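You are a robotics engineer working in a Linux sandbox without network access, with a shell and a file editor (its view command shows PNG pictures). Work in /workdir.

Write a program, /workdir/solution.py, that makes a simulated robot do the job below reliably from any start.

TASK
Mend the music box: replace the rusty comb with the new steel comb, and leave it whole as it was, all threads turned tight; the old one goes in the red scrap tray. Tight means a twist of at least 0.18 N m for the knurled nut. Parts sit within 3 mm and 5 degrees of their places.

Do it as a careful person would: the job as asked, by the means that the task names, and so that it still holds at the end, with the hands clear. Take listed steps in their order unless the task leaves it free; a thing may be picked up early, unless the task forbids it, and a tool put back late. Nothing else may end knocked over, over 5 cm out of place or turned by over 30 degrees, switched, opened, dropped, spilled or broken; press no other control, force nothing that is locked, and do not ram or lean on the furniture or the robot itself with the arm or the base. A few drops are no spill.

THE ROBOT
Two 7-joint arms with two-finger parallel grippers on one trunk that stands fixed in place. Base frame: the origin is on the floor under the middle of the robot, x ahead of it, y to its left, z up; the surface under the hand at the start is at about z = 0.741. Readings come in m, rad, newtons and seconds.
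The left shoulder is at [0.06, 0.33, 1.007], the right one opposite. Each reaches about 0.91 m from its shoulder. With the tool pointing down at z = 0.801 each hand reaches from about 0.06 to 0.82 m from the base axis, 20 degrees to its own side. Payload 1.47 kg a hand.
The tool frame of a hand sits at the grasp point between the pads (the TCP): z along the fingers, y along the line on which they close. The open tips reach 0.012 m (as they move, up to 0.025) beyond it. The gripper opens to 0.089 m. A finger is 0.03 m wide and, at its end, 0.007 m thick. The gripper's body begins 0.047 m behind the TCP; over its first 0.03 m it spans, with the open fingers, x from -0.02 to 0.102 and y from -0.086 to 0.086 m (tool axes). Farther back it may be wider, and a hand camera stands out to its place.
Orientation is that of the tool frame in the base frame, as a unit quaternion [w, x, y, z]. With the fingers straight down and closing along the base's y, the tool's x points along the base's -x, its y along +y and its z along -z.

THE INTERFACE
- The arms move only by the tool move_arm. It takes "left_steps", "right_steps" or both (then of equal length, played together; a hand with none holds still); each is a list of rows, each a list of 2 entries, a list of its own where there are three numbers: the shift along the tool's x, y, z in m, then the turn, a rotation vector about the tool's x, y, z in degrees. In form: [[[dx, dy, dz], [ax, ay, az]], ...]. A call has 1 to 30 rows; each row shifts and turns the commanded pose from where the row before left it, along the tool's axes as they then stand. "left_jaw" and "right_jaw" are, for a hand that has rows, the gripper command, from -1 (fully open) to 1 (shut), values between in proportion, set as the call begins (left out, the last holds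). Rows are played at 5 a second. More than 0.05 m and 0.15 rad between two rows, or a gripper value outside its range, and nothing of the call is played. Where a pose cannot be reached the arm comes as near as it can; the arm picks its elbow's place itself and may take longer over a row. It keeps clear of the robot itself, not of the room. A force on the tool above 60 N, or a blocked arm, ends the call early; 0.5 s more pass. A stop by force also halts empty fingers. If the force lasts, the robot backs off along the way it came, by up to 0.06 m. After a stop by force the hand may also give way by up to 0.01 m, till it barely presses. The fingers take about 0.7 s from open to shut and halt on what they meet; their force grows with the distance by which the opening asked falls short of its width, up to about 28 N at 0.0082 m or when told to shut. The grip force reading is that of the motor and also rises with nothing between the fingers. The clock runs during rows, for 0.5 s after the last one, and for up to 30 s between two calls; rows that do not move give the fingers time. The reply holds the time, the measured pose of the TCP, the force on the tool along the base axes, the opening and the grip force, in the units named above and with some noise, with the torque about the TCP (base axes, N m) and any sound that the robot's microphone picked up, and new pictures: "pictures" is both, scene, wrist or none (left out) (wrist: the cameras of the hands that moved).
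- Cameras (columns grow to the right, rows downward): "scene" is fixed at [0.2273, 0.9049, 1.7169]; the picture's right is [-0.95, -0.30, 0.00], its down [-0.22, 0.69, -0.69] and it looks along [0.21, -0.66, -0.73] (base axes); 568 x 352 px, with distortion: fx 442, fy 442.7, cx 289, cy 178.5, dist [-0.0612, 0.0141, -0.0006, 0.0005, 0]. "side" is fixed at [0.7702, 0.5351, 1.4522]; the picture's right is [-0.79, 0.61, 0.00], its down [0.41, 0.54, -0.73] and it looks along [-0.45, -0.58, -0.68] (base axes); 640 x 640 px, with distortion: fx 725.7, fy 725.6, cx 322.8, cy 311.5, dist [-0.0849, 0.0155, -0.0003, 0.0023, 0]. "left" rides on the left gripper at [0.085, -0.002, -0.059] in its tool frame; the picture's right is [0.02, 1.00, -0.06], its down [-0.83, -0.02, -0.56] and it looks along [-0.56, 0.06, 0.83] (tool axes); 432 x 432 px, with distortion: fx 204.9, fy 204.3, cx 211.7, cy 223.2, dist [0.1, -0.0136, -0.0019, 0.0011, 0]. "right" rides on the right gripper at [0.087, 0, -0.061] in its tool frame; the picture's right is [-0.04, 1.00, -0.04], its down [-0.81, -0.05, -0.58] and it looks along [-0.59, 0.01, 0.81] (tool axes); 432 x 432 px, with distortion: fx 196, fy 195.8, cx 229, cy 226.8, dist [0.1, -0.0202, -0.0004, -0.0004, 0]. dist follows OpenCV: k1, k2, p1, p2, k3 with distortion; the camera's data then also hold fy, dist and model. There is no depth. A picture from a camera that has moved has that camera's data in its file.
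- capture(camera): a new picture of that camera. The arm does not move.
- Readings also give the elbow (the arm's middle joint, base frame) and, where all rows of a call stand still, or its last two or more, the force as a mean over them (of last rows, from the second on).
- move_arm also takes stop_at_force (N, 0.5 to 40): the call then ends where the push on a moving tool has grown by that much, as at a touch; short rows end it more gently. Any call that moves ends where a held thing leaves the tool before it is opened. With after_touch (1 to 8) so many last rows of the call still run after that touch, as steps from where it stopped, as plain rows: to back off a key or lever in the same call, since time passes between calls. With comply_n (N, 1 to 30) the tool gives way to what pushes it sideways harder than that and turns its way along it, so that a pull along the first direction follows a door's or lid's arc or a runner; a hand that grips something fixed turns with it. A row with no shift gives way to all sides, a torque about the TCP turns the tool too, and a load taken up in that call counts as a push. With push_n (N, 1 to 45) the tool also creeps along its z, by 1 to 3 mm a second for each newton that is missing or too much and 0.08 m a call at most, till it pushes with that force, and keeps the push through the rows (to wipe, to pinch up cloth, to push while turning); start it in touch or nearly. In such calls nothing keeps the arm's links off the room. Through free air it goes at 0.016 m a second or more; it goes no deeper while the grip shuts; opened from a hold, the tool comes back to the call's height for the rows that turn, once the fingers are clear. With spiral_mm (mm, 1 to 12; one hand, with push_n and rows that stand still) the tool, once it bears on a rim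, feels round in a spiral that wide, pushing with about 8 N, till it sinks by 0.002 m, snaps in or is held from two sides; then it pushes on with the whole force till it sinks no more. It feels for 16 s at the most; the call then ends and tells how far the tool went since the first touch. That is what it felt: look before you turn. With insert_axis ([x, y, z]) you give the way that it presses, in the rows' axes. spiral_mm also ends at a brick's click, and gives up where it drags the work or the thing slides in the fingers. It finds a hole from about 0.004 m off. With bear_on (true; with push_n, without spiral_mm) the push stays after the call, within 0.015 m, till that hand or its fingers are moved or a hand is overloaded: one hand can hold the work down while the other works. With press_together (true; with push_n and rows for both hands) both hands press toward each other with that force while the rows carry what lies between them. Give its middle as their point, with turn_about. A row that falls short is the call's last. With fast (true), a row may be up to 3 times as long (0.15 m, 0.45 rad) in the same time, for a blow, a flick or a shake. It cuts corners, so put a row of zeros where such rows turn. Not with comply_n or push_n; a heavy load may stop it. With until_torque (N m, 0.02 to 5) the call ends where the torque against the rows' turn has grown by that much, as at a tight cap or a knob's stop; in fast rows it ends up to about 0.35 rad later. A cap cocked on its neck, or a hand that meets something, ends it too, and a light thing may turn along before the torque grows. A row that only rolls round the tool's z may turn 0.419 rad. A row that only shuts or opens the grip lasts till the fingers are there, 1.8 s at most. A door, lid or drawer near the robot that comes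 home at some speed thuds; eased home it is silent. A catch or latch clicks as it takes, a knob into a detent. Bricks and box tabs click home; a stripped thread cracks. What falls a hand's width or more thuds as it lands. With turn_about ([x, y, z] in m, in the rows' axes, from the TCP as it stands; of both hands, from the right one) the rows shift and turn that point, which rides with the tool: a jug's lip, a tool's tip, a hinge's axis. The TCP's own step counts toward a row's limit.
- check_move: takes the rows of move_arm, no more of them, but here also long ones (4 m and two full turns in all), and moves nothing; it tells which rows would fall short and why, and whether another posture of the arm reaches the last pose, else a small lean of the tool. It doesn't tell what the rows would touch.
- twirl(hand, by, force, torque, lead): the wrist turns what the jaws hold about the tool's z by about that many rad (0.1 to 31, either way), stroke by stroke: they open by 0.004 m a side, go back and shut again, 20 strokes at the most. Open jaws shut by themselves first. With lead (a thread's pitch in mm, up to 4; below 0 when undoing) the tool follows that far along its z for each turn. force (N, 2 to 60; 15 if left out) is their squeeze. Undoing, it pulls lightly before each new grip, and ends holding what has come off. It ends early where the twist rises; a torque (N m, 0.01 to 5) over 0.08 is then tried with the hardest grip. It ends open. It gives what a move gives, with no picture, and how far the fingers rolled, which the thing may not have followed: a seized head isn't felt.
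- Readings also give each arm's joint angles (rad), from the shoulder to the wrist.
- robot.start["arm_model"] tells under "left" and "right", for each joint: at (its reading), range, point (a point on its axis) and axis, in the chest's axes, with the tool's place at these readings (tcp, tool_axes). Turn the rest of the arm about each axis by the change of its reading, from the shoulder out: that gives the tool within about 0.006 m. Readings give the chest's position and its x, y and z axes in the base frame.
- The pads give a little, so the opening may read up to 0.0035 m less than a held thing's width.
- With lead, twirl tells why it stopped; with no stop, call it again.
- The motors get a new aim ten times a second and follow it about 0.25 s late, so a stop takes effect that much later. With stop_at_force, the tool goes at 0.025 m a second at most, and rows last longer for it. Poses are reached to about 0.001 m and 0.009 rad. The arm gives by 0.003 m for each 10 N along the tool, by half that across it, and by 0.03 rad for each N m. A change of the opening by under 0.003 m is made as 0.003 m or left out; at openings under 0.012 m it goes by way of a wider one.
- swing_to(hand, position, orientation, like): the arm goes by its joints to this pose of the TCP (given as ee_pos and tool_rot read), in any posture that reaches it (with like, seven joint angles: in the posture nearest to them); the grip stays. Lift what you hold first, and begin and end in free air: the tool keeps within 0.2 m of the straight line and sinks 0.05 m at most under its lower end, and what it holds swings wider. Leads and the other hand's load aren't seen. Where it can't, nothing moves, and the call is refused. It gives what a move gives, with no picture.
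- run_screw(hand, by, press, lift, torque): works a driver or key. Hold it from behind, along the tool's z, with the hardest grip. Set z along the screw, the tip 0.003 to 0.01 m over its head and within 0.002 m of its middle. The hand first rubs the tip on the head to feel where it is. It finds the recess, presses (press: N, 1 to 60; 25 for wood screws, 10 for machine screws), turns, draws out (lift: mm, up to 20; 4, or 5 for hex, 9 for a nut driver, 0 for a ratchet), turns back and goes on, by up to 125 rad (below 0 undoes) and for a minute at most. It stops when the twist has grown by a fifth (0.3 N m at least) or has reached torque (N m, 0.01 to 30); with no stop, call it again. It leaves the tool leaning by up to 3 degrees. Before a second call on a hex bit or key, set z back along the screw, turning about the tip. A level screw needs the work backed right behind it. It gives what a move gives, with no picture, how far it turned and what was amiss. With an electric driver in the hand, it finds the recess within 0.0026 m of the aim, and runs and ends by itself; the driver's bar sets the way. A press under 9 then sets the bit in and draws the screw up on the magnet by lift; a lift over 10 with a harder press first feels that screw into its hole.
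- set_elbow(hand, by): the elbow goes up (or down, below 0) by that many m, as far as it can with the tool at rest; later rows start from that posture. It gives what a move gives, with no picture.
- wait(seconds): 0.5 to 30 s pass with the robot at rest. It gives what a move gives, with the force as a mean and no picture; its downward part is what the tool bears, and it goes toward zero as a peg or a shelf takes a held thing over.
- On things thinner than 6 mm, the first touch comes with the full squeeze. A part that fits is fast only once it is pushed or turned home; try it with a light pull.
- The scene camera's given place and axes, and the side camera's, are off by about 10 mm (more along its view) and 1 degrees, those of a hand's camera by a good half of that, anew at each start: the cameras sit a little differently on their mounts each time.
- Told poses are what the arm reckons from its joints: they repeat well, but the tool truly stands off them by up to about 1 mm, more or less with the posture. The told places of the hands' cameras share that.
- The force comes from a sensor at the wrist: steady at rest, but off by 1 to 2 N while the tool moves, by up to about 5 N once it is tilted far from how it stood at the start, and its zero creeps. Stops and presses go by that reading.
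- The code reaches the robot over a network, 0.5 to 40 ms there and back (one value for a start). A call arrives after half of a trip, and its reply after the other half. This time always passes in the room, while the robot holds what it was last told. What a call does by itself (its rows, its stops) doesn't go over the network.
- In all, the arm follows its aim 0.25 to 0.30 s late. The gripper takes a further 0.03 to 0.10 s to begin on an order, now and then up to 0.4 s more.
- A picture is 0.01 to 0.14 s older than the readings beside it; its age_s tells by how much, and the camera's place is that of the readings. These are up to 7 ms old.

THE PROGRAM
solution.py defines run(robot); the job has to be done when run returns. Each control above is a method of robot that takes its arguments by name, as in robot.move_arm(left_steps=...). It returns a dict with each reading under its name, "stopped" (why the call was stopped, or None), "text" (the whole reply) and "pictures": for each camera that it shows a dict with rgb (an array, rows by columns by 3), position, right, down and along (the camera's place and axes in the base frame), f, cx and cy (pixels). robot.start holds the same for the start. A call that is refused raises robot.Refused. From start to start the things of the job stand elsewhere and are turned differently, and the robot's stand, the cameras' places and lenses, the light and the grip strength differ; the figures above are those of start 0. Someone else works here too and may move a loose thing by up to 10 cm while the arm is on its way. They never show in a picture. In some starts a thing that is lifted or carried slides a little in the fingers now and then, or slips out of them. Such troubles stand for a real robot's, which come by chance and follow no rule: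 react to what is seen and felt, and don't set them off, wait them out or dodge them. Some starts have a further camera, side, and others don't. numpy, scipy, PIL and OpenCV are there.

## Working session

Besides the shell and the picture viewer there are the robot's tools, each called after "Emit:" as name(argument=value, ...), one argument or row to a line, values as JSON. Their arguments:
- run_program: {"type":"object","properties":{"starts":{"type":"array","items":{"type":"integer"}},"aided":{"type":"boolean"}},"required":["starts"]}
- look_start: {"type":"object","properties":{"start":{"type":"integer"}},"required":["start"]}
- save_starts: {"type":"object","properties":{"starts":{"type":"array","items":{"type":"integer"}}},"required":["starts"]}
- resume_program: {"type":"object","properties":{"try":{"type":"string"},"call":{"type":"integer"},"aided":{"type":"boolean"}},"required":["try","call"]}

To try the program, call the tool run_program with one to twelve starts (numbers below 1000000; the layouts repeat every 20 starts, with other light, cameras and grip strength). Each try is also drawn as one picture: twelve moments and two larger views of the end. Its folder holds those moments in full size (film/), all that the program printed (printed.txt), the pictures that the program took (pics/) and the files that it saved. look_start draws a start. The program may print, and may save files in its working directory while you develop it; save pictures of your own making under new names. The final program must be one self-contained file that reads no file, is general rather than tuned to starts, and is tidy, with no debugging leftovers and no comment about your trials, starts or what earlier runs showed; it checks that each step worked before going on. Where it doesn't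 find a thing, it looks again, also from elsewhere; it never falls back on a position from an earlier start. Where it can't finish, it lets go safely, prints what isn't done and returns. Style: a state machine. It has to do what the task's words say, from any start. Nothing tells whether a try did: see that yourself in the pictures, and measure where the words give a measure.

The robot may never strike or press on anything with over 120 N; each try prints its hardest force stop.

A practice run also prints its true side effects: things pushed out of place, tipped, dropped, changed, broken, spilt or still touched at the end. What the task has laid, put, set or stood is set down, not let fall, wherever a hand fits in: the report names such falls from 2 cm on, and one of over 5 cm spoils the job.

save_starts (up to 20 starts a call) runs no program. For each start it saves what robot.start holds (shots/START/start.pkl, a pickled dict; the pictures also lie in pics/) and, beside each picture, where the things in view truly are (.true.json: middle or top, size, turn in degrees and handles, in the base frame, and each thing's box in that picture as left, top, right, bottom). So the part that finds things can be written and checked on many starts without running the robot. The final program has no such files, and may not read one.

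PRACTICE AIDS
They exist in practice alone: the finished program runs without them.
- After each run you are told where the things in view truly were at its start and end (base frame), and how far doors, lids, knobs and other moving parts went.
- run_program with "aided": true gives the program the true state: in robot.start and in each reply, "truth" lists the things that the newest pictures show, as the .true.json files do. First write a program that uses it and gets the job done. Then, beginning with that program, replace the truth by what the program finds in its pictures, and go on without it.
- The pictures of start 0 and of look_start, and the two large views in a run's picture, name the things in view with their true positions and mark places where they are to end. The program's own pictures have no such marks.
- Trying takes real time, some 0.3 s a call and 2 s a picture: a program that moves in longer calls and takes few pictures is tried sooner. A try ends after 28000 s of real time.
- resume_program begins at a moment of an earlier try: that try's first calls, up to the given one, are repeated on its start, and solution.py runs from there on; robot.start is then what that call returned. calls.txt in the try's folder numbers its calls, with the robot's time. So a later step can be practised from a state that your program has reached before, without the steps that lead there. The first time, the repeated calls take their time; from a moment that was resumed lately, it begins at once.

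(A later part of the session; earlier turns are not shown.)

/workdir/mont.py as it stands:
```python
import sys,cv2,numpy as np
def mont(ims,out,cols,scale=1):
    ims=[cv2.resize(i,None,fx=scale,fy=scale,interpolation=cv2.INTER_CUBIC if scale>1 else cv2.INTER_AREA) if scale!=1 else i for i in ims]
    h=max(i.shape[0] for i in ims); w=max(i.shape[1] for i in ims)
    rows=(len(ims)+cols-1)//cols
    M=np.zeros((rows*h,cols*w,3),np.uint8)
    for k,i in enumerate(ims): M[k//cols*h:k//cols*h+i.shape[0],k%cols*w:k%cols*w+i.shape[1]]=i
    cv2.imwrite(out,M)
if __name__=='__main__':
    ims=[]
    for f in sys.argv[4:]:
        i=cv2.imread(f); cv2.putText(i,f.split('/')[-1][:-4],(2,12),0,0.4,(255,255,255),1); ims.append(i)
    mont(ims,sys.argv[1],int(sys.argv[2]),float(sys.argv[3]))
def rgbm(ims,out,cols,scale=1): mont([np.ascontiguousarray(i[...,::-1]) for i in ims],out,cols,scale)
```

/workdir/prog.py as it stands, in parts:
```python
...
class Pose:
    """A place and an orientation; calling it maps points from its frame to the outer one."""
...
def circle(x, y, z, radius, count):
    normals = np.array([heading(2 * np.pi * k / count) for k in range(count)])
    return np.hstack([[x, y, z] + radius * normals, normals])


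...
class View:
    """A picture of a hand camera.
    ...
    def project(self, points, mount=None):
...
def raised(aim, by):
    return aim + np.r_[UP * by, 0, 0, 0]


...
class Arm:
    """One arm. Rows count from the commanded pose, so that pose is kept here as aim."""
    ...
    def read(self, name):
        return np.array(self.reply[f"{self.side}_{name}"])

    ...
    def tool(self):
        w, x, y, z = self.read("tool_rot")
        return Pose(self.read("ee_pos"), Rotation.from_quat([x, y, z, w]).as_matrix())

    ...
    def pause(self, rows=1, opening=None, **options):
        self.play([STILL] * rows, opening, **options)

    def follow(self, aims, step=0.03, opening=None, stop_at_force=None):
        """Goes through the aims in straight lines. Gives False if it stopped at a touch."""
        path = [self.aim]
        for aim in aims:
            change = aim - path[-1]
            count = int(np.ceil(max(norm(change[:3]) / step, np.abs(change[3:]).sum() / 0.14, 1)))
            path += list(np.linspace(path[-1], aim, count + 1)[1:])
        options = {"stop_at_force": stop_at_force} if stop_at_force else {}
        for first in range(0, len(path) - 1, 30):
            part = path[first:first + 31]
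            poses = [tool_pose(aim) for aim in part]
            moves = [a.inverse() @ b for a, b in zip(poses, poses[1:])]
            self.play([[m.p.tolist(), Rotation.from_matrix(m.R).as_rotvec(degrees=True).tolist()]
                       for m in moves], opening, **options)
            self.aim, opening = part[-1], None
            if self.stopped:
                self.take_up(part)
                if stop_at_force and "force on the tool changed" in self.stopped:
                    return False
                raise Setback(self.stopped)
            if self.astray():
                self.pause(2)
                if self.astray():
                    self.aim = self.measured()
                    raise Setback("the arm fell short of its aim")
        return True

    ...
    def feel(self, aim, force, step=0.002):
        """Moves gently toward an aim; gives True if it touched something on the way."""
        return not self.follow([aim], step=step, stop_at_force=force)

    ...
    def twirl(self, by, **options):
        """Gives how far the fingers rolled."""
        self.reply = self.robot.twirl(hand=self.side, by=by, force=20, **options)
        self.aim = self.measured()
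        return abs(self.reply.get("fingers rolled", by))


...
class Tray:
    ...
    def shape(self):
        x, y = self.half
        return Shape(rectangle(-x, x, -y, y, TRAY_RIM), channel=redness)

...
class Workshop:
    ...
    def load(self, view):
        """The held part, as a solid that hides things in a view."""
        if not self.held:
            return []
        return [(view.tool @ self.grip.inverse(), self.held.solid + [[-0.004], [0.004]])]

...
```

View /workdir/runs/007_start27/film.png

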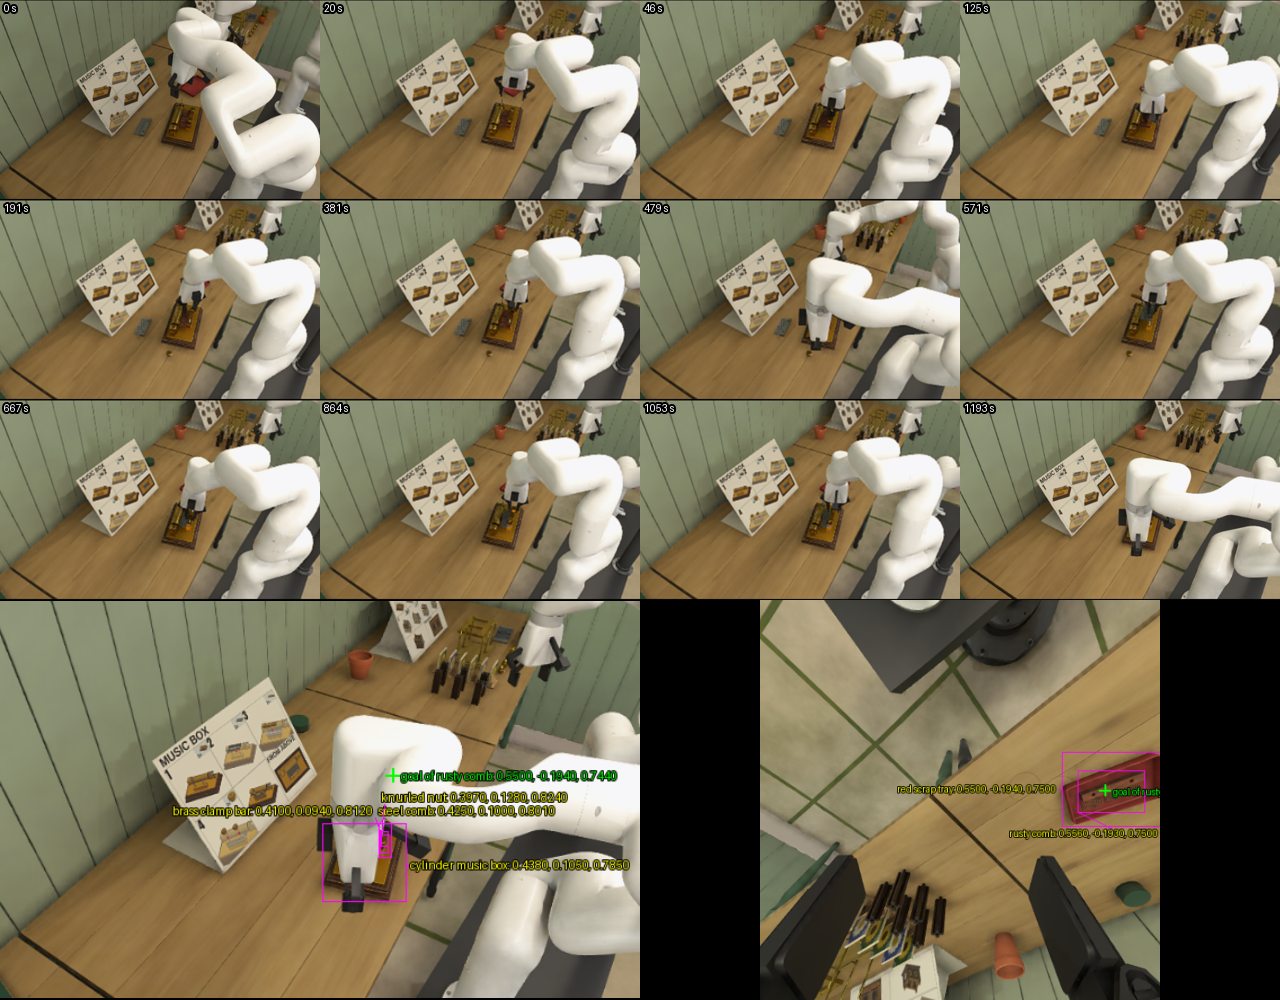

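```bash
cd /workdir && cat > lv.py <<'EOF'
"""lv.py rundir from to : compact log by call range;  lv.py rundir : SAY/STATE only"""
import sys,re,glob
d=glob.glob('/workdir/runs/'+sys.argv[1].replace(':','_start'))[0]
L=open(d+'/log.txt').read().split('\n'); n=0
def short(l):
    l=re.sub(r'\[?"(left|right) joints allow[^"]*"\]?','',l)
    l=re.sub(r'stopped in row (\d+) \(\w+ hand\): the force on the tool changed.*',r'TOUCH\1',l)
    l=re.sub(r'(\d\.\d{4})\d+',r'\1',l)
    for a,b in (("{'pictures': 'wrist'}",'pic'),("'",""),('move_ ',''),('stop_at_force','saf'),('left_',''),('right_',''),(' {}',''),(',',''),('hand: left ',''),('hand: right ',''),('fingers rolled','rolled')): l=l.replace(a,b)
    l=re.sub(r'(?<![\d])0\.(?=\d)','.',l); l=re.sub(r' +',' ',l).replace('[ ','[').replace(' ]',']')
    return l[:230]
for l in L:
    m=re.match(r'\s+#(\d+)',l)
    if m: n=int(m.group(1))
    if len(sys.argv)==2:
        if l.startswith(('SAY','Trace','  File','NOTE')) or 'Error' in l: print(n,l[4:130])
    elif int(sys.argv[2])<=n<=int(sys.argv[3]):
        if l.strip().startswith('view') and 'v' not in sys.argv[4:]: continue
        if 'T' not in sys.argv[4:]: l=re.sub(r' T \[[^\]]*\]','',l)
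        print(short(l))
EOF
for s in 0 21 27 32; do echo == $s; python3 lv.py 007:$s | head -14; done; python3 lv.py 007:21 28 45 T
```

```text
== 0
24 left nut aside
42 right nut aside
60 clamp bar aside
75 rusty comb into the tray
114 steel comb onto the studs
117 search: the arm fell short of its aim
122 search: the arm fell short of its aim
127 search: the arm fell short of its aim
132 search: the arm fell short of its aim
137 search: the arm fell short of its aim
142 search: the arm fell short of its aim
147 search: the arm fell short of its aim
152 search: the arm fell short of its aim
157 search: the arm fell short of its aim
== 21
24 left nut aside
37 unscrew: the left nut didn't come off: it turns too hard, or the strokes slip, at about 0.43 N m
64 unscrew: the left nut didn't come off: the jaws are shut, and hold nothing
79 the left nut isn't in sight
79 Not done: left nut aside, right nut aside, clamp bar aside, rusty comb into the tray, steel comb onto the studs, clamp bar ont
== 27
24 left nut aside
44 right nut aside
63 clamp bar aside
79 rusty comb into the tray
120 steel comb onto the studs
156 clamp bar onto the studs
190 left nut onto the studs
222 right nut onto the studs
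255 tighten: the arm fell short of its aim
272 locate: the box has been moved
288 unscrew: the right nut didn't come off: it turns too hard, or the strokes slip, at about 0.48 N m
311 unscrew: the right nut didn't come off: the jaws are shut, and hold nothing
326 the right nut isn't in sight
326 Not done: right nut onto the studs
== 32
24 left nut aside
43 right nut aside
63 clamp bar aside
77 locate: the box has been moved
94 rusty comb into the tray
136 scrap: the tray has been moved
146 steel comb onto the studs
155 locate: the steel comb isn't where it was
169 grasp: the fingers met something on the way to the steel comb
186 grasp: the fingers met something on the way to the steel comb
218 put_on: the box has been moved
235 put_on: the box has been moved
252 put_on: the box has been moved
259 put_on: the arm fell short of its aim
 #28 53.7 l n1 p [.3379 .0438 .889] F [.0 .03 -.06] T [.0 .0 .0] w .0403 j7 -1.058 
 #29 54.5 l n1 p [.3379 .0438 .889] F [.2 .0 -.1] T [-.01 .03 .0] w .0403 j7 -1.058 
 #30 55.3 l n1 p [.3379 .0438 .889] F [.02 .06 -.08] T [-.07 .0 .0] w .0403 j7 -1.058 
 #31 56.0 l n1 p [.3366 .0449 .8893] F [.2 .1 -.3] T [-.02 .03 .0] w .0403 j7 -1.065 
 #32 56.8 l n1 p [.3367 .0449 .8891] F [.17 -.09 -.25] T [.0 .0 .0] w .0403 j7 -1.065 
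 #33 57.5 l n1 p [.3366 .0438 .8886] F [.3 .2 -.1] T [-.03 .05 .0] w .0403 j7 -1.056 
 #34 60.5 l n12 {saf: 5} p [.3367 .0443 .8432] F [.0 .0 .0] T [-.01 .01 .0] w .0403 j7 -1.052 
STATE unscrew call 34 t 60.5 [([.338 .044 .826] 168.0 0) ([.319 -.021 .824] -106.0 0)] grip [0. 0. 27.7]
 #35 125.9 twirl l n0 {by: -31 force: 20 lead: -1.1} p [.3371 .0446 .8464] F [.01 -.02 -.28] T [.02 .0 -.01] w .0384 j7 2.576 [rolled: -16.232 strokes: 6]
 #36 198.2 twirl l n0 {by: -31 force: 20 lead: -1.1} p [.3369 .0438 .8486] F [-.03 .06 .04] T [.01 .01 -.01] w .0384 j7 2.585 [rolled: -15.708 strokes: 6]
 #37 250.8 twirl l n0 {by: -31 force: 20 lead: -1.1} p [.3371 .044 .8491] F [.15 -.17 -.14] T [.01 .03 .0] w .0384 j7 -.152 it turns too hard or the strokes slip at about .43 N m [rolled: -3.211 strokes: 6]
SAY unscrew: the left nut didnt come off: it turns too hard or the strokes slip at about .43 N m
STATE recover call 37 t 250.8 [([.337 .044 .83] -162.0 0) ([.318 -.021 .824] -106.0 0)] grip [0. 0. 27.7]
 #38 251.8 l n2 p [.3371 .044 .8491] F [.03 .0 -.07] T [-.02 -.01 -.01] w .0384 j7 -.152 
 #39 253.2 l n3 {jaw: -.0426} p [.3371 .044 .8491] F [.06 .03 -.05] T [.01 .0 .0] w .0465 j7 -.152 
 #40 254.7 l n5 p [.3369 .0444 .8919] F [.0 -.1 -.3] T [.01 .01 .0] w .0465 j7 -.185 
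STATE search call 40 t 254.7 [([.337 .044 .83] -162.0 0) ([.318 -.021 .824] -106.0 0)] grip [0. 0. 27.7]
 #41 256.5 l n6 {jaw: -1.0} p [.3069 .0848 .9111] F [.2 -.2 .1] T [.02 .04 .0] w .0888 j7 -.262 
 #42 257.2 l n1 pic p [.307 .0847 .9111] F [.14 -.15 .15] T [.01 .03 .0] w .0888 j7 -.262 
 #43 260.6 l n12 {jaw: -1.0} p [.2868 .0407 .9612] F [.1 .2 .2] T [-.03 .01 -.01] w .0888 j7 .789 
 #44 261.4 l n1 pic p [.2867 .0408 .9611] F [.22 .02 .22] T [.01 .07 .0] w .0888 j7 .789 
 #45 264.3 l n10 {jaw: -1.0} p [.1869 .0415 .9414] F [.5 .1 -.1] T [-.02 .08 .0] w .0888 j7 .897 
```

```bash
cd /workdir && python3 lv.py 007:27 203 222 T | grep -v " n1 p" ; echo ...; python3 lv.py 007:27 240 258 T; echo ...; python3 lv.py 007:27 283 289 T
```

```text
 #203 657.0 l n4 {jaw: 1.0} p [.4003 .2907 .7676] F [-.1 .41 .58] T [-.07 .0 .03] w .0259 j7 -2.0 
 fit [204] n28 h1 [.4005 .2903 .7403] yaw -59.7 tilt .1 d [0. 0. .3] e .45 h 1.00
 fit [204] n28 h1 [.4005 .2903 .7403] yaw -59.7 tilt .1 d [0. 0. 0.] e .45 h 1.00
STATE lift call 204 t 657.8 [([.401 .291 .748] 135.0 0) ([.445 -.1 .748] -77.0 0)] grip [-.4 0. 27.3]
 #205 659.4 l n5 {saf: 12} p [.4001 .2903 .7799] F [.1 .5 -.1] T [-.09 .0 .01] w .0259 j7 -1.96 
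STATE carry call 205 t 659.4 [([.4 .29 .76] 135.0 0) ([.445 -.1 .748] -77.0 0)] grip [-.4 0. 27.3]
 fit [206] n28 h1 [.4003 .2899 .7525] yaw -59.7 tilt .0 d [-0. .1 -0.] e .43 h 1.00
 fit [206] n28 h1 [.4003 .2898 .7525] yaw -59.7 tilt .0 d [-0. 0. 0.] e .43 h 1.00
 #207 661.3 l n2 p [.4 .2905 .7935] F [-.2 .6 -.3] T [-.09 -.03 .02] w .0259 j7 -1.927 
 #208 665.8 l n20 p [.3986 .1283 .8695] F [.0 .6 -.3] T [-.09 .0 .01] w .0259 j7 -.654 
STATE put_on call 208 t 665.8 [([.399 .128 .85] -174.0 0) ([.445 -.1 .748] -77.0 0)] grip [-.4 0. 27.3]
 fit [209] n170 h0 [.4125 .0955 .74] yaw 20.5 tilt .0 d [.3 .1 0.] e .66 h .00
 fit [209] n28 h1 [.3988 .1285 .8415] yaw -9.6 tilt .1 d [-.3 -0. -.6] e .81 h 1.00
 fit [209] n28 h1 [.3988 .1284 .8415] yaw -9.6 tilt .1 d [-.2 -.1 0.] e .81 h 1.00
 #212 669.4 l n3 p [.3994 .1289 .8623] F [-.06 .52 -.14] T [-.1 -.01 .02] w .0259 j7 -.66 
 #213 672.0 l n14 {saf: 6} p [.3994 .1291 .8492] F [-.2 .4 .6] T [-.08 .0 .02] w .0259 j7 -.663 TOUCH10
STATE tighten call 213 t 672.0 [([.399 .129 .83] -174.0 0) ([.445 -.1 .748] -77.0 0)] grip [-.2 .1 27.9]
 #214 673.4 l n3 {jaw: .1697} p [.3994 .1291 .8492] F [.06 .41 .55] T [-.07 .01 .01] w .0371 j7 -.663 
 #219 739.4 twirl l n0 {by: 31 force: 20 lead: 1.1 torque: .24} p [.4003 .129 .8502] F [-.16 .27 .38] T [-.04 -.03 .02] w .0392 j7 -2.784 [rolled: 17.802 strokes: 7]
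 #220 806.0 twirl l n0 {by: 31 force: 20 lead: 1.1 torque: .24} p [.3993 .128 .8484] F [.03 .47 .52] T [-.09 .0 .02] w .0392 j7 -.953 the twist at the wrist rose to the torque asked for [rolled: 14.643 strokes: 7]
 #221 808.0 l n7 p [.3996 .1282 .8981] F [-.1 .4 .4] T [-.07 -.01 .02] w .0392 j7 -.969 
 fit [222] n28 h1 [.3995 .1284 .818] yaw 20.5 tilt .0 d [-.2 -0. 1.3] e .64 h 1.00
STATE end_step call 222 t 808.7 [([.399 .129 .824] 110.0 0) ([.445 -.1 .748] -77.0 0)] grip [-.2 .1 27.9]
STATE begin_step call 222 t 808.7 [([.399 .129 .824] 110.0 0) ([.445 -.1 .748] -77.0 0)] grip [-.2 .1 27.9]
SAY right nut onto the studs
STATE locate call 222 t 808.7 [([.399 .129 .824] 110.0 0) ([.445 -.1 .748] -77.0 0)] grip [-.2 .1 27.9]
...
 #240 835.7 l n1 p [.4245 .0619 .8608] F [-.2 .5 -.1] T [-.08 -.02 .01] w .0262 j7 -.557 
 #241 836.5 l n1 p [.4247 .0617 .8613] F [-.12 .43 -.02] T [-.08 -.02 .02] w .0262 j7 -.557 
 #242 837.3 l n1 p [.4237 .0628 .8615] F [.1 .6 -.3] T [-.09 .01 .02] w .0262 j7 -.559 
 #243 838.0 l n1 p [.4238 .0627 .8615] F [-.06 .46 -.24] T [-.05 -.01 .02] w .0262 j7 -.557 
 #244 838.8 l n1 p [.4245 .0619 .861] F [-.1 .5 -.1] T [-.08 -.02 .02] w .0262 j7 -.557 
 #245 839.6 l n1 p [.4245 .0619 .8611] F [-.15 .46 -.19] T [-.07 -.03 .02] w .0262 j7 -.557 
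 #246 840.8 l n3 p [.4245 .0619 .8611] F [-.13 .44 -.21] T [-.08 -.03 .02] w .0262 j7 -.557 
 #247 842.7 l n14 {saf: 6} p [.4249 .0615 .8568] F [-.3 .7 .8] T [-.07 -.02 .02] w .0262 j7 -.553 TOUCH7
 #248 843.9 l n3 p [.4241 .0621 .8562] F [-.1 .53 .16] T [-.08 -.02 .02] w .0262 j7 -.555 
 #249 844.6 l n1 p [.4241 .0621 .8562] F [-.06 .47 -.08] T [-.08 .0 .01] w .0262 j7 -.555 
 #250 846.0 l n11 {saf: 6} p [.4243 .0622 .8558] F [-.3 1.1 .7] T [-.07 -.03 .02] w .0262 j7 -.555 TOUCH4
 #251 863.8 l n5 {push_n: 8 spiral_mm: 4} p [.4212 .0618 .8475] F [-.29 1.19 7.34] T [.0 -.07 .03] w .0259 j7 -.548 the left tool went since the first touch: [-.003 -.0014 -.0009]]
 #252 864.7 l n2 p [.4212 .0619 .8475] F [-1.34 -1.91 8.2] T [-.01 -.05 .02] w .0259 j7 -.55 
STATE tighten call 252 t 864.7 [([.398 .128 .824] 109.0 0) ([.421 .062 .83] -52.0 0)] grip [0. -.2 27.]
 #253 866.5 l n3 {jaw: .1697} p [.4211 .0618 .8475] F [-.01 .44 .56] T [-.08 -.02 .01] w .0371 j7 -.548 
 #254 867.3 l n1 p [.4236 .0658 .8478] F [.0 .5 .5] T [-.07 -.01 .02] w .0371 j7 -.555 
 #255 868.2 l n2 p [.4237 .0657 .8478] F [.02 .45 .46] T [-.05 -.03 .01] w .0371 j7 -.555 
SAY tighten: the arm fell short of its aim
STATE recover call 255 t 868.2 [([.398 .128 .824] 109.0 0) ([.421 .062 .83] -52.0 0)] grip [0. -.2 27.]
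 #256 869.2 l n2 p [.4237 .0657 .8478] F [.03 .45 .45] T [-.09 .0 .01] w .0371 j7 -.555 
 #257 870.6 l n3 {jaw: -.0134} p [.4238 .0657 .8478] F [-.1 .48 .48] T [-.07 -.02 .02] w .0451 j7 -.567 
 #258 872.1 l n5 p [.424 .0655 .8902] F [.0 .5 .6] T [-.09 .0 .01] w .0451 j7 -.585 
STATE locate call 258 t 872.1 [([.398 .128 .824] 109.0 0) ([.421 .062 .83] -52.0 0)] grip [0. -.2 27.]
...
 #283 908.4 l n1 p [.4217 .0622 .8899] F [-.01 .52 .48] T [-.08 .0 .0] w .0409 j7 -.571 
 #284 909.1 l n1 p [.4217 .0624 .8892] F [.1 .5 .5] T [-.08 .0 .01] w .0409 j7 -.576 
 #285 912.1 l n12 {saf: 5} p [.4223 .0616 .8433] F [.1 .7 .6] T [-.1 .0 .01] w .0409 j7 -.536 
STATE unscrew call 285 t 912.1 [([.398 .128 .824] 109.0 0) ([.421 .062 .83] -52.0 0)] grip [0. 0. 27.7]
 #286 985.0 twirl l n0 {by: -31 force: 20 lead: -1.1} p [.4209 .0616 .8458] F [-.05 .85 .5] T [-.13 -.01 .01] w .0388 j7 2.737 [rolled: -15.9 strokes: 7]
 #287 1053.2 twirl l n0 {by: -31 force: 20 lead: -1.1} p [.4212 .0614 .8476] F [.02 .53 .47] T [-.1 .0 .01] w .0392 j7 2.721 [rolled: -12.584 strokes: 6]
 #288 1104.5 twirl l n0 {by: -31 force: 20 lead: -1.1} p [.4214 .0613 .8479] F [.23 .6 .52] T [-.12 .01 .01] w .0392 j7 -.049 it turns too hard or the strokes slip at about .48 N m [rolled: -3.194 strokes: 6]
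SAY unscrew: the right nut didnt come off: it turns too hard or the strokes slip at about .48 N m
STATE recover call 288 t 1104.5 [([.397 .128 .824] 110.0 0) ([.421 .062 .83] -51.0 0)] grip [0. 0. 27.7]
 #289 1105.4 l n2 p [.4214 .0613 .8479] F [.19 .61 .53] T [-.09 .02 .01] w .0392 j7 -.049 
```

```bash
cd /workdir && cat > solution.py <<'EOF'
import sys; sys.path.insert(0,'/workdir')
from prog import *
np.set_printoptions(precision=4,suppress=True,linewidth=200)
def run(robot):
    a=Arm(robot,'left')
    def show(tag):
        a.pause(3,pictures='wrist'); r=a.reply
        print(tag,a.tool.p,a.read('mean force'),a.read('ft_torque'),a.opening,a.read('joint angles')[6],[(t['centre'],t['yaw'],t['tilt']) for t in r['truth'] if t['name']=='knurled nut'][0])
    show('start'); print(a.aim)
    a.pause(4,opening=0); show('shut')
    for k in range(3):
        t=a.feel(raised(a.aim,0.0015),12,0.001); show('up %s'%t)
    for k in range(3):
        a.follow([a.aim+np.r_[0,0,0,0.1,0,0]]); show('ccw')
    for k in range(2):
        t=a.feel(raised(a.aim,0.002),12,0.001); show('up %s'%t)
EOF
```

```text
(no output)
```

Emit:
resume_program(
  try="007_start21",
  call=37,
  aided=true,
)

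```text
start 21: the program ran to its end; ended at 272 s after 19 calls; force stops 0; side effects: tune nut0 is still touched; picture: runs/008_start21/film.png
truly, at the start (base frame, m): cylinder music box middle [0.357, 0.003, 0.785], turned -106.0 degrees; steel comb middle [0.541, 0.128, 0.748], turned 25.0 degrees; brass clamp bar middle [0.328, 0.011, 0.811], turned -106.0 degrees; knurled nut middle [0.338, 0.044, 0.826], turned 168.0 degrees; knurled nut middle [0.319, -0.021, 0.824], turned -106.0 degrees; rusty comb middle [0.344, 0.007, 0.801], turned -106.0 degrees; red scrap tray top [0.436, -0.254, 0.746], turned -98.0 degrees; red scrap tray middle [0.436, -0.254, 0.753], turned -98.0 degrees; leaflet middle [0.738, -0.007, 0.884], turned -99.0 degrees
truly, at the end (base frame, m): cylinder music box middle [0.356, 0.003, 0.785], turned -106.0 degrees; steel comb middle [0.541, 0.128, 0.748], turned 25.0 degrees; brass clamp bar middle [0.328, 0.011, 0.811], turned -106.0 degrees; knurled nut middle [0.336, 0.045, 0.838], turned -145.0 degrees; knurled nut middle [0.318, -0.021, 0.824], turned -106.0 degrees; rusty comb middle [0.343, 0.007, 0.801], turned -106.0 degrees; red scrap tray top [0.436, -0.254, 0.746], turned -98.0 degrees; red scrap tray middle [0.436, -0.254, 0.753], turned -98.0 degrees; leaflet middle [0.738, -0.007, 0.884], turned -99.0 degrees
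start [0.3369 0.0441 0.849 ] [ 0.04  0.01 -0.06] [-0.01  0.   -0.01] 0.0384 -0.152 ([0.337, 0.044, 0.83], -162.0, 0)
[ 0.3369  0.0441  0.849   2.2125  0.008  -0.0018]
shut [0.3369 0.0441 0.849 ] [0.07 0.08 0.11] [-0.02  0.   -0.02] 0.0255 -0.152 ([0.337, 0.044, 0.83], -162.0, 0)
up False [0.3372 0.044  0.8505] [ 0.55 -0.49 -2.54] [-0.02  0.01 -0.01] 0.0252 -0.154 ([0.337, 0.044, 0.832], -162.0, 0)
up False [0.3367 0.0444 0.8522] [ 0.07  0.   -0.41] [-0.03  0.02 -0.01] 0.0252 -0.155 ([0.337, 0.044, 0.833], -162.0, 0)
up False [0.3368 0.0444 0.8529] [ 0.15  0.12 -0.53] [-0.01  0.02 -0.01] 0.0252 -0.157 ([0.337, 0.044, 0.834], -162.0, 0)
ccw [0.3368 0.0444 0.8528] [ 0.11  0.03 -0.34] [-0.03  0.02 -0.01] 0.0252 -0.054 ([0.337, 0.044, 0.834], -156.0, 0)
ccw [0.3366 0.0445 0.8528] [ 0.08  0.04 -0.4 ] [-0.04 -0.01  0.  ] 0.0252 0.044 ([0.337, 0.044, 0.834], -151.0, 0)
ccw [0.3366 0.0446 0.8535] [ 0.15 -0.19 -0.25] [ 0.01  0.03 -0.01] 0.0252 0.147 ([0.337, 0.045, 0.835], -145.0, 0)
up False [0.3364 0.0447 0.8552] [ 0.1   0.   -0.35] [-0.02  0.01  0.  ] 0.0252 0.145 ([0.337, 0.045, 0.836], -145.0, 0)
up False [0.3366 0.0447 0.8569] [ 0.1  -0.03 -0.46] [-0.01  0.01 -0.01] 0.0252 0.143 ([0.336, 0.045, 0.838], -145.0, 0)
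```

```bash
cd /workdir && python3 lv.py 007:0 100 119 v | grep -v "n1 pic"; grep -m3 -n "short" runs/007_start0/log.txt | cut -c1-600
```

```text
 #100 486.0 r n1 p [.4039 .0446 .8719] F [-.4 .0 .5] w .0328 j7 -1.255 
 #101 486.8 r n1 p [.4039 .0446 .872] F [-.38 .04 .53] w .0328 j7 -1.255 
 #102 487.6 r n1 p [.4054 .0443 .8722] F [-.5 .0 .3] w .0328 j7 -1.258 
 #103 490.6 r n12 {saf: 5} p [.4055 .0439 .8268] F [-.2 .0 .3] w .0328 j7 -1.326 
 #104 492.1 r n4 {jaw: 1.0} p [.4054 .0439 .8269] F [-.45 -.32 .72] w .0192 j7 -1.326 
STATE lift call 104 t 492.1 [([.422 .048 .803] -74.0 0)] grip [.6 -.8 29.5]
 #105 496.1 r n17 {saf: 12} p [.4053 .0445 .8744] F [-.2 -.2 -2.5] w .0192 j7 -1.255 
STATE carry call 105 t 496.1 [([.422 .049 .851] -74.0 0)] grip [.6 -.8 29.5]
 view 106 aim [.4046 .0445 .8752 -1.2841 0. 0.] err [.6 .2 -.4 1.5 1.2 1.6] twist model 2.25 true 1.89
 fit [106] n89 h2 [.4054 .0452 .8437] yaw 16.9 tilt .0 d [1. -.1 -1.6] e .76 h 1.00
 fit [106] n89 h2 [.4053 .0453 .8439] yaw 16.9 tilt .0 d [.9 -0. .2] e .73 h 1.00
 #107 503.7 r n30 p [.4295 -.2682 .8067] F [-.2 .2 -2.1] w .0192 j7 -1.403 
STATE scrap call 107 t 503.7 [([.447 -.268 .783] -87.0 0)] grip [-.3 -.5 30.9]
 view 108 aim [.4305 -.268 .8061 -1.5119 .0012 .0016] err [-.9 -.1 .6 -.8 -2.7 2.6] twist model 1.92 true 1.74
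 fit [108] n89 h2 [.4302 -.2679 .7758] yaw 3.7 tilt .2 d [.3 -.3 .1] e .74 h 1.00
 fit [108] n89 h2 [.4302 -.2678 .7759] yaw 3.7 tilt .2 d [.3 -.2 .1] e .75 h 1.00
 fit [108] n128 h0 [.441 -.2664 .7412] yaw 3.3 tilt .0 d [-1. .3 0.] e .48 h .00
 #109 509.9 r n26 {saf: 3} p [.4299 -.2684 .7747] F [-.4 -.4 -2.5] w .0192 j7 -1.726 TOUCH24
 #110 511.7 r n3 {jaw: .3459} p [.4299 -.2683 .7747] F [-.3 -.25 -.57] w .0288 j7 -1.726 
 #111 513.7 r n7 p [.4299 -.2677 .8243] F [-.4 -.1 .2] w .0288 j7 -1.257 
 view 112 aim [.4303 -.2678 .8247 -1.5124 .0012 .0016] err [-.3 -0. -.5 -.4 -2.7 2.6] twist model 1.92 true 1.88
 fit [112] n89 h2 [.4303 -.2671 .7452] yaw 3.8 tilt .0 d [-.2 1.1 0.] e .77 h 1.00
 #113 518.2 r n15 {jaw: -1.0} p [.5017 -.2724 .9009] F [-.4 -.1 .0] w .0884 j7 -2.498 
 view 114 aim [.5016 -.2726 .9012 -.1637 0. 0.] err [-.1 .2 -.4 -2.4 3.7 -4.3] twist model .50 true .64
 fit [114] n128 h0 [.4422 -.267 .7412] yaw 3.8 tilt .0 d [-0. -0. 0.] e .72 h .00
 fit [114] n89 h2 [.43 -.2681 .7452] yaw 3.7 tilt .0 d [-.2 -1.1 0.] e .78 h 1.00
STATE end_step call 114 t 518.9 [([.447 -.268 .751] -87.0 0)] grip [-.5 -.3 30.8]
STATE begin_step call 114 t 518.9 [([.318 .243 .747] -75.0 0)] grip [-.5 -.3 30.8]
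SAY steel comb onto the studs
STATE search call 114 t 518.9 [([.318 .243 .747] -75.0 0)] grip [-.5 -.3 30.8]
 #115 525.8 r n30 {jaw: -1.0} p [.4102 .074 .9058] F [-.4 -.2 .4] w .0884 j7 -1.716 
 #116 527.4 r n15 p [.3979 .1201 .9068] F [-.1 -.3 .1] w .0884 j7 -1.414 [right hand out of reach approached as far as the arm can: row 5 (row 5: joint 1 at its end (1 is at the shoulder); short by .012 m and .0 rad) 
 #117 528.4 r n2 p [.3979 .1202 .9071] F [-.24 -.28 .22] w .0884 j7 -1.415 
SAY search: the arm fell short of its aim
STATE recover call 117 t 528.4 [([.318 .243 .747] -75.0 0)] grip [-.5 -.3 30.8]
 #118 529.4 r n2 p [.3978 .1202 .907] F [-.22 -.26 .19] w .0884 j7 -1.415 
 #119 530.5 r n3 {jaw: -1.0} p [.3978 .1202 .907] F [-.2 -.26 .17] w .0884 j7 -1.415 
220:   #116 527.4 move_ r n15 {} p [0.3979, 0.1201, 0.9068] F [-0.1, -0.3, 0.1] T [0.06, -0.02, 0.03] w 0.0884 j7 -1.414  ['right hand out of reach, approached as far as the arm can: row 5 (row 5: joint 1 at its end (1 is at the shoulder); short by 0.012 m and 0.0 rad)', "right joints allow a turn about the tool's z of: [4.363, -1.571]"]
222:SAY search: the arm fell short of its aim
228:   #121 532.1 move_ r n12 {'right_jaw': -1.0} p [0.3978, 0.1202, 0.907] F [-0.2, -0.2, 0.1] T [0.03, -0.03, 0.02] w 0.0884 j7 -1.415  ['right hand out of reach, approached as far as the arm can: row 1 (row 1: joint 1 at its end (1 is at the shoulder); short by 0.011 m and 0.0 rad)', "right joints allow a turn about the tool's z of: [4.363, -1.571]"]
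```

```bash
cd /workdir && python3 lv.py 007:32 63 66; python3 lv.py 007:32 76 79 | grep -v "#"; python3 lv.py 007:32 130 136| grep -v "#"; python3 lv.py 007:32 146 220 | grep -v "n1 p" | grep -v "jaw: -1.0"
```

```text
 #63 441.1 l n1 pic p [.4451 .1694 .8172] F [.33 -.19 -.29] w .0364 j7 -2.684 
 fit [63] n28 h1 [.4465 .1699 .7402] yaw .7 tilt .0 d [.9 .4 0.] e .45 h 1.00
STATE end_step call 63 t 441.1 [([.475 .246 .747] 118.0 0) ([.446 .17 .747] .0 0)] grip [-0. 0. 26.]
STATE begin_step call 63 t 441.1 [([.541 .141 .81] -111.0 0)] grip [-0. 0. 26.]
SAY clamp bar aside
STATE locate call 63 t 441.1 [([.541 .141 .81] -111.0 0)] grip [-0. 0. 26.]
 #64 444.8 l n15 {jaw: .2676} p [.5407 .1399 .8787] F [.4 .2 -.3] w .0325 j7 -1.461 
 #65 445.5 l n1 pic p [.5406 .1398 .8788] F [.2 .05 -.25] w .0325 j7 -1.463 
 fit [65] n170 h0 [.5413 .1421 .7402] yaw -20.0 tilt .0 d [.8 2.2 0.] e .85 h .00
 #66 448.8 l n13 {jaw: -1.0} p [.5707 .1289 .9999] F [.5 .0 -.2] w .0886 j7 -2.623 
 calib [.5412 .1407 .7402] -20.54 s 1.0328 [] e .86 h .00 [.0068 .0036 .0014 -.0026 .009 .0011 .0018]
SAY locate: the box has been moved
STATE recover call 77 t 466.1 [([.541 .141 .81] -111.0 0)] grip [-0. 0. 26.]
 fit [136] n128 h0 [.551 -.1566 .7402] yaw 1.3 tilt .0 d [-0. 0. 0.] e .78 h .00
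SAY scrap: the tray has been moved
STATE recover call 136 t 594.3 [([.522 -.21 .993] -137.0 1)] grip [.5 .1 30.]
 fit [146] n122 h0 [.5535 -.1571 .7402] yaw 1.1 tilt .0 d [-0. 0. 0.] e .62 h .00
 fit [146] n89 h2 [.5407 -.1561 .7442] yaw 1.4 tilt .0 d [-.2 .3 0.] e .76 h 1.00
STATE end_step call 146 t 617.6 [([.558 -.156 .749] -88.0 0)] grip [.5 .2 29.9]
STATE begin_step call 146 t 617.6 [([.606 .398 .745] -59.0 0)] grip [.5 .2 29.9]
SAY steel comb onto the studs
STATE search call 146 t 617.6 [([.606 .398 .745] -59.0 0)] grip [.5 .2 29.9]
 #147 619.2 r n4 p [.6118 -.1569 .9397] F [-.5 .0 -.3] w .0886 j7 -2.704 
 #148 625.8 r n30 p [.339 -.3897 1.0279] F [-.1 .1 -.2] w .0889 j7 -2.836 
 #149 627.4 r n5 p [.3027 -.4211 1.0394] F [-.2 .2 .0] w .0886 j7 -2.866 
 fit [151] n89 h2 [.592 .3881 .7398] yaw 31.0 tilt .0 d [.8 -.3 -.3] e .79 h 1.00
 fit [151] n89 h2 [.592 .3881 .7398] yaw -149.0 tilt .0 d [.8 -.3 -.4] e .63 h 1.00
 fit [151] n89 h2 [.6046 .368 .74] yaw 31.8 tilt .0 d [.2 1.2 -.1] e .56 h .33
 fit [151] n89 h2 [.5802 .4077 .7402] yaw 31.0 tilt .0 d [1. -1.1 -0.] e .58 h .00
 fit [151] n89 h2 [.581 .3984 .7745] yaw -149.0 tilt .0 d [1.8 -2. -.1] e .52 h .00
STATE locate call 151 t 634.8 [([.606 .398 .745] -59.0 0)] grip [.5 .2 29.9]
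 #154 642.6 l n6 {jaw: .2676} p [.5929 .3886 .8143] F [.1 -.3 -.3] w .0325 j7 -1.529 
 fit [153 155] n89 h2 [.5919 .3881 .7386] yaw 30.9 tilt .0 d [-.1 -.1 -1.2] e .45 h .50
SAY locate: the steel comb isnt where it was
STATE recover call 155 t 643.4 [([.649 .338 .745] -59.0 0)] grip [.5 .2 29.9]
 #156 644.5 l n2 p [.5927 .3886 .8144] F [.27 -.11 -.36] w .0325 j7 -1.529 
 #157 645.9 l n3 {jaw: .0898} p [.5928 .3885 .8135] F [.26 -.09 -.3] w .0403 j7 -1.531 
 #158 648.1 l n8 p [.5932 .3887 .8903] F [.3 .0 -.4] w .0403 j7 -1.452 
STATE search call 158 t 648.1 [([.649 .338 .745] -59.0 0)] grip [.5 .2 29.9]
 fit [160] n89 h2 [.4929 .319 .7373] yaw 100.5 tilt .0 d [-1.9 -.8 -2.9] e .58 h 1.00
 fit [160] n89 h2 [.4929 .319 .7373] yaw -79.5 tilt .0 d [-1.9 -.8 -2.9] e .66 h 1.00
 fit [160] n89 h2 [.4757 .3163 .7399] yaw 99.9 tilt .0 d [1.3 .2 -.2] e .50 h .00
 fit [160] n89 h2 [.4757 .3163 .7399] yaw -80.1 tilt .0 d [1.3 .2 -.2] e .58 h .00
 fit [160] n89 h2 [.6355 .3276 .7402] yaw 30.5 tilt .0 d [.4 .7 -0.] e .91 h .50
 fit [160] n89 h2 [.6355 .3276 .7402] yaw -149.5 tilt .0 d [.3 .6 0.] e .68 h .50
STATE locate call 160 t 650.7 [([.649 .338 .745] -59.0 0)] grip [.5 .2 29.9]
 #163 658.3 l n6 {jaw: .2676} p [.4939 .3191 .8117] F [.3 -.3 -.3] w .0325 j7 -.223 
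 fit [162 164] n89 h2 [.4909 .3194 .7345] yaw -79.6 tilt .0 d [-1.9 .4 -2.7] e .50 h 1.00
STATE grasp call 164 t 659.1 [([.649 .338 .745] -59.0 0)] grip [0. 0. 29.7]
 #169 665.7 l n12 {saf: 5} p [.4909 .3194 .7644] F [.7 -.3 .4] w .0325 j7 -.323 TOUCH12
SAY grasp: the fingers met something on the way to the steel comb
STATE recover call 169 t 665.7 [([.649 .338 .745] -59.0 0)] grip [0. 0. 29.7]
 #170 666.7 l n2 p [.4908 .3194 .7644] F [.65 -.35 .44] w .0325 j7 -.323 
 #171 668.1 l n3 {jaw: .0898} p [.4906 .3193 .7644] F [.32 -.17 -.09] w .0403 j7 -.323 
 #172 671.3 l n13 p [.4914 .3191 .8907] F [.2 -.1 -.5] w .0403 j7 -.08 
STATE search call 172 t 671.3 [([.649 .338 .745] -59.0 0)] grip [0. 0. 29.7]
 fit [174] n89 h2 [.491 .3196 .7379] yaw 100.5 tilt .0 d [-1.1 .2 -2.2] e .54 h 1.00
 fit [174] n89 h2 [.491 .3196 .7379] yaw -79.5 tilt .0 d [-1.1 .2 -2.3] e .55 h 1.00
 fit [174] n89 h2 [.5195 .2024 .7746] yaw 159.2 tilt .0 d [-2.7 -1.8 0.] e .55 h .06
 fit [174] n89 h2 [.5193 .2021 .7745] yaw -20.8 tilt .0 d [-2.9 -2. -0.] e .61 h .06
STATE locate call 174 t 673.9 [([.649 .338 .745] -59.0 0)] grip [0. 0. 29.7]
 #177 678.8 l n6 {jaw: .2676} p [.4913 .3194 .8128] F [.1 -.2 .0] w .0329 j7 -.168 
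 fit [176 178] n89 h2 [.4908 .3194 .7346] yaw -79.6 tilt .0 d [-.2 -.2 -3.3] e .50 h 1.00
STATE grasp call 178 t 679.6 [([.649 .338 .745] -59.0 0)] grip [0. 0. 29.7]
 #186 688.6 l n12 {saf: 5} p [.4909 .3193 .7644] F [.2 .0 .7] w .0329 j7 -.286 TOUCH12
SAY grasp: the fingers met something on the way to the steel comb
STATE recover call 186 t 688.6 [([.649 .338 .745] -59.0 0)] grip [0. 0. 29.7]
 #187 689.5 l n2 p [.4909 .3193 .7644] F [.34 -.16 .81] w .0329 j7 -.286 
 #188 690.9 l n3 {jaw: .0808} p [.4909 .3193 .7644] F [.17 -.23 -.13] w .0409 j7 -.286 
 #189 694.1 l n13 p [.4914 .3192 .8904] F [.3 -.5 -.2] w .0409 j7 .021 
STATE search call 189 t 694.1 [([.649 .338 .745] -59.0 0)] grip [0. 0. 29.7]
 fit [191] n89 h2 [.4911 .3196 .7376] yaw 100.5 tilt .0 d [-1. .1 -2.6] e .52 h 1.00
 fit [191] n89 h2 [.4911 .3196 .7376] yaw -79.5 tilt .0 d [-1. .1 -2.6] e .53 h 1.00
 fit [191] n89 h2 [.5275 .2252 .7743] yaw 157.9 tilt .0 d [-1.7 1.8 -.3] e .52 h .10
 fit [191] n89 h2 [.5277 .2254 .7743] yaw -21.7 tilt .0 d [-1.6 2. -.3] e .63 h .09
 fit [191] n89 h2 [.5195 .2043 .7747] yaw 160.4 tilt .0 d [-2.5 .1 .2] e .57 h .14
 fit [191] n89 h2 [.5196 .2047 .7751] yaw -19.5 tilt .0 d [-2.5 .5 .5] e .68 h .14
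STATE locate call 191 t 696.7 [([.649 .338 .745] -59.0 0)] grip [0. 0. 29.7]
 #194 701.7 l n6 {jaw: .2676} p [.4912 .3193 .8126] F [.2 -.3 -.3] w .0329 j7 -.117 
 fit [193 195] n89 h2 [.4911 .3195 .7347] yaw -79.6 tilt .0 d [0. -.1 -2.9] e .49 h 1.00
STATE grasp call 195 t 702.5 [([.649 .338 .745] -59.0 0)] grip [0. 0. 29.7]
 #198 707.2 l n12 {saf: 5} p [.4911 .32 .7644] F [.2 .4 .7] w .0329 j7 -.246 
 #199 709.3 l n4 {jaw: 1.0} p [.4911 .3194 .7649] F [-.59 -.26 2.27] w .0185 j7 -.244 
 fit [200] n89 h2 [.4904 .3195 .7357] yaw -79.5 tilt .0 d [-.6 .2 1.] e .53 h 1.00
 fit [200] n89 h2 [.4906 .3195 .7359] yaw -79.5 tilt .0 d [-.4 .2 .2] e .51 h 1.00
STATE lift call 200 t 710.1 [([.649 .338 .745] -59.0 0)] grip [.3 .4 29.]
 #201 711.8 l n5 {saf: 12} p [.4911 .3189 .7759] F [.2 .1 -1.6] w .0185 j7 -.211 
STATE carry call 201 t 711.8 [([.649 .338 .745] -59.0 0)] grip [.3 .4 29.]
 fit [202] n89 h2 [.4893 .3191 .7459] yaw -79.7 tilt .1 d [-1.5 -0. -1.1] e .48 h 1.00
 #203 714.1 l n4 p [.4911 .3196 .8135] F [.1 -.2 -1.9] w .0185 j7 -.115 
 #204 718.9 l n21 p [.5422 .1413 .8701] F [.0 .0 -1.5] w .0185 j7 1.136 
STATE put_on call 204 t 718.9 [([.649 .338 .745] -59.0 0)] grip [.6 1.9 30.1]
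 fit [205] n170 h0 [.5401 .1403 .7402] yaw -20.6 tilt .0 d [-.7 .3 0.] e .27 h .00
 #206 726.4 l n30 p [.5617 .1328 .9574] F [.2 -.2 -1.7] w .0185 j7 -1.504 
 #207 730.0 l n15 p [.5711 .1279 .9979] F [.1 -.2 -1.6] w .0185 j7 -2.826 
 #209 733.1 l n7 p [.5702 .1455 .9276] F [.1 .1 -1.4] w .0185 j7 -2.773 
 #211 736.9 l n12 p [.541 .1401 .9376] F [.3 .3 -1.7] w .0185 j7 -1.691 
 #213 739.7 l n7 p [.5481 .1594 .8819] F [.1 -.1 -1.5] w .0185 j7 -1.777 
 #215 743.5 l n12 p [.5161 .1715 .898] F [.4 .0 -1.4] w .0185 j7 -.689 
 #217 747.3 l n12 p [.5018 .135 .9277] F [.2 -.2 -1.6] w .0185 j7 .452 
 calib [.5406 .1393 .7402] -20.75 s 1.0328 [] e .84 h .00 [.0073 .0038 .0002 -.003 .005 .0032 .0054]
SAY put_on: the box has been moved
STATE recover call 218 t 748.1 [([.649 .338 .745] -59.0 0)] grip [.6 1.9 30.1]
 #219 749.5 l n2 p [.5018 .135 .9276] F [.12 -.14 -1.57] w .0185 j7 .45 
STATE carry call 219 t 749.5 [([.649 .338 .745] -59.0 0)] grip [.6 1.9 30.1]
 fit [220] n89 h2 [.5012 .1347 .8988] yaw -82.0 tilt .3 d [1.5 -.5 1.3] e .60 h 1.00
```

```bash
cd /workdir && grep -h "out of reach\|short by" runs/007_start32/log.txt | head -2 | cut -c1-400;  python3 lv.py 007:32 127 131 v| grep -v "#"; cat > vw.py <<'EOF'
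import pickle,glob,sys,numpy as np,cv2
from prog import *
from mont import rgbm
np.set_printoptions(precision=4,suppress=True,linewidth=200)
_c={}
def recs(run):
    if run not in _c: _c[run]={d['call']:d for d in pickle.load(open(glob.glob('/workdir/runs/'+run.replace(':','_start'))[0]+'/views.pkl','rb'))}
    return _c[run]
def mk(d): 
    v=View(d['pic'],d['mount'].copy(),Pose(d['p'],d['R']),d['w']); return v
def get(run,call): return mk(recs(run)[call])
def draw(v,pts,col=(0,255,0),k=2,im=None):
    if im is None: im=cv2.resize(v.image.astype(np.uint8),None,fx=k,fy=k,interpolation=cv2.INTER_CUBIC)
    uv=v.project(pts) if pts.shape[-1]==3 else pts
    for u in uv.reshape(-1,2): cv2.circle(im,(int((u[0]+.5)*k),int((u[1]+.5)*k)),1,col,-1)
    return im
if __name__=='__main__':
    ims=[]
    for a in sys.argv[1:]:
        if ':' in a: run=a; continue
        im=recs(run)[int(a)]['pic']['rgb'].copy(); cv2.putText(im,run+' '+a,(2,14),0,.5,(255,255,255),1); ims.append(im)
    rgbm(ims,'v/a.png',min(3,len(ims)),1)
EOF
python3 -c "
from vw import *
print([(c,d['state']) for c,d in recs('007:32').items() if d['state'] in ('scrap',)]); print([(c,d['state']) for c,d in recs('007:27').items() if d['state'] in ('scrap','put_on','tighten')])"; grep -A1 "n170\|n12" runs/007_start27/log.txt | grep fit | grep "n170\|n12" | cut -c1-120
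```

```text
STATE scrap call 127 t 578.4 [([.559 -.157 .777] -88.0 1)] grip [.4 -.1 29.7]
 view 128 aim [.5424 -.1576 .8038 -1.5418 .0029 -.0077] err [.4 -.4 -1. 4.9 1.6 -7.8] twist model 2.06 true 1.87
 fit [128] n89 h2 [.5421 -.1582 .7727] yaw 1.7 tilt .5 d [-.1 -.3 -.4] e .69 h 1.00
 fit [128] n89 h2 [.5421 -.1581 .7728] yaw 1.7 tilt .5 d [-.1 -.2 .1] e .70 h 1.00
 fit [128] n124 h0 [.5528 -.1566 .7402] yaw 1.2 tilt .0 d [.1 .6 0.] e .31 h .00
 view 130 aim [.6127 -.1572 .9002 -.0418 0. 0.] err [1.1 -.1 -1.5 7.8 6. -.1] twist model .50 true .41
[(128, 'scrap'), (130, 'scrap'), (132, 'scrap'), (134, 'scrap'), (136, 'scrap'), (140, 'scrap'), (144, 'scrap'), (146, 'scrap')]
[(114, 'scrap'), (118, 'scrap'), (120, 'scrap'), (144, 'put_on'), (156, 'put_on'), (174, 'put_on'), (190, 'put_on'), (209, 'put_on'), (222, 'tighten'), (239, 'put_on')]
      fit [20] n170 h0 [0.4132 0.0961 0.7424] yaw 20.6 tilt 0.0 d [0.3 0.2 0. ] e 0.86 h 0.00
      fit [26] n170 h0 [0.4131 0.0963 0.74  ] yaw 20.5 tilt 0.0 d [0.2 0.4 0. ] e 0.83 h 0.00
      fit [47] n170 h0 [0.4124 0.0965 0.74  ] yaw 20.8 tilt 0.0 d [-0.5  0.6  0. ] e 0.73 h 0.00
      fit [65] n170 h0 [0.4122 0.0962 0.74  ] yaw 20.6 tilt 0.0 d [-0.7  0.3  0. ] e 0.75 h 0.00
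      fit [101] n170 h0 [0.412  0.0951 0.74  ] yaw 20.5 tilt 0.0 d [-0.1 -0.3  0. ] e 0.76 h 0.00
      fit [144] n170 h0 [0.4128 0.0961 0.74  ] yaw 20.3 tilt 0.0 d [0.6 0.7 0. ] e 0.53 h 0.00
      fit [174] n170 h0 [0.4125 0.096  0.74  ] yaw 20.5 tilt 0.0 d [0.4 0.6 0. ] e 0.55 h 0.00
      fit [209] n170 h0 [0.4125 0.0955 0.74  ] yaw 20.5 tilt 0.0 d [0.3 0.1 0. ] e 0.66 h 0.00
      fit [239] n170 h0 [0.4121 0.0975 0.74  ] yaw 20.3 tilt 0.0 d [-0.   2.1  0. ] e 0.78 h 0.00
      fit [260] n170 h0 [0.4094 0.0957 0.74  ] yaw 19.7 tilt 0.0 d [-2.7  0.3  0. ] e 0.63 h 0.00
      fit [277] n170 h0 [0.4095 0.0959 0.74  ] yaw 19.7 tilt 0.0 d [-0.3  0.8  0. ] e 0.61 h 0.00
      fit [305] n170 h0 [0.41  0.095 0.74 ] yaw 20.0 tilt 0.0 d [ 0.3 -0.1  0. ] e 0.82 h 0.00
```

```bash
cd /workdir && python3 vw.py 007:32 128 130 205 007:27 144 174 239; python3 lv.py 007:32 256 259 v | cut -c1-200
```

```text
 #256 823.3 l n1 pic p [.5418 .1419 .8674] F [.08 -.15 -1.6] w .0185 j7 1.367 
 view 256 aim [.5418 .1409 .8709 4.3616 .0022 -.0018] err [-0. 1. -3.5 -14.6 -.4 -4.3] twist model 4.91 true 4.51
 fit [256] n170 h0 [.5402 .14 .7402] yaw -20.7 tilt .0 d [-.7 .3 0.] e .27 h .00
 #257 830.0 l n30 p [.5626 .1329 .9548] F [.1 -.1 -1.7] w .0185 j7 -1.438 
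 #258 833.6 l n15 p [.5714 .1284 .9942] F [.2 -.3 -1.9] w .0185 j7 -2.773 
 #259 834.6 l n2 p [.5715 .1285 .9943] F [.09 -.2 -1.75] w .0185 j7 -2.772 
SAY put_on: the arm fell short of its aim
STATE recover call 259 t 834.6 [([.649 .338 .745] -59.0 0)] grip [.4 1.5 29.9]
```

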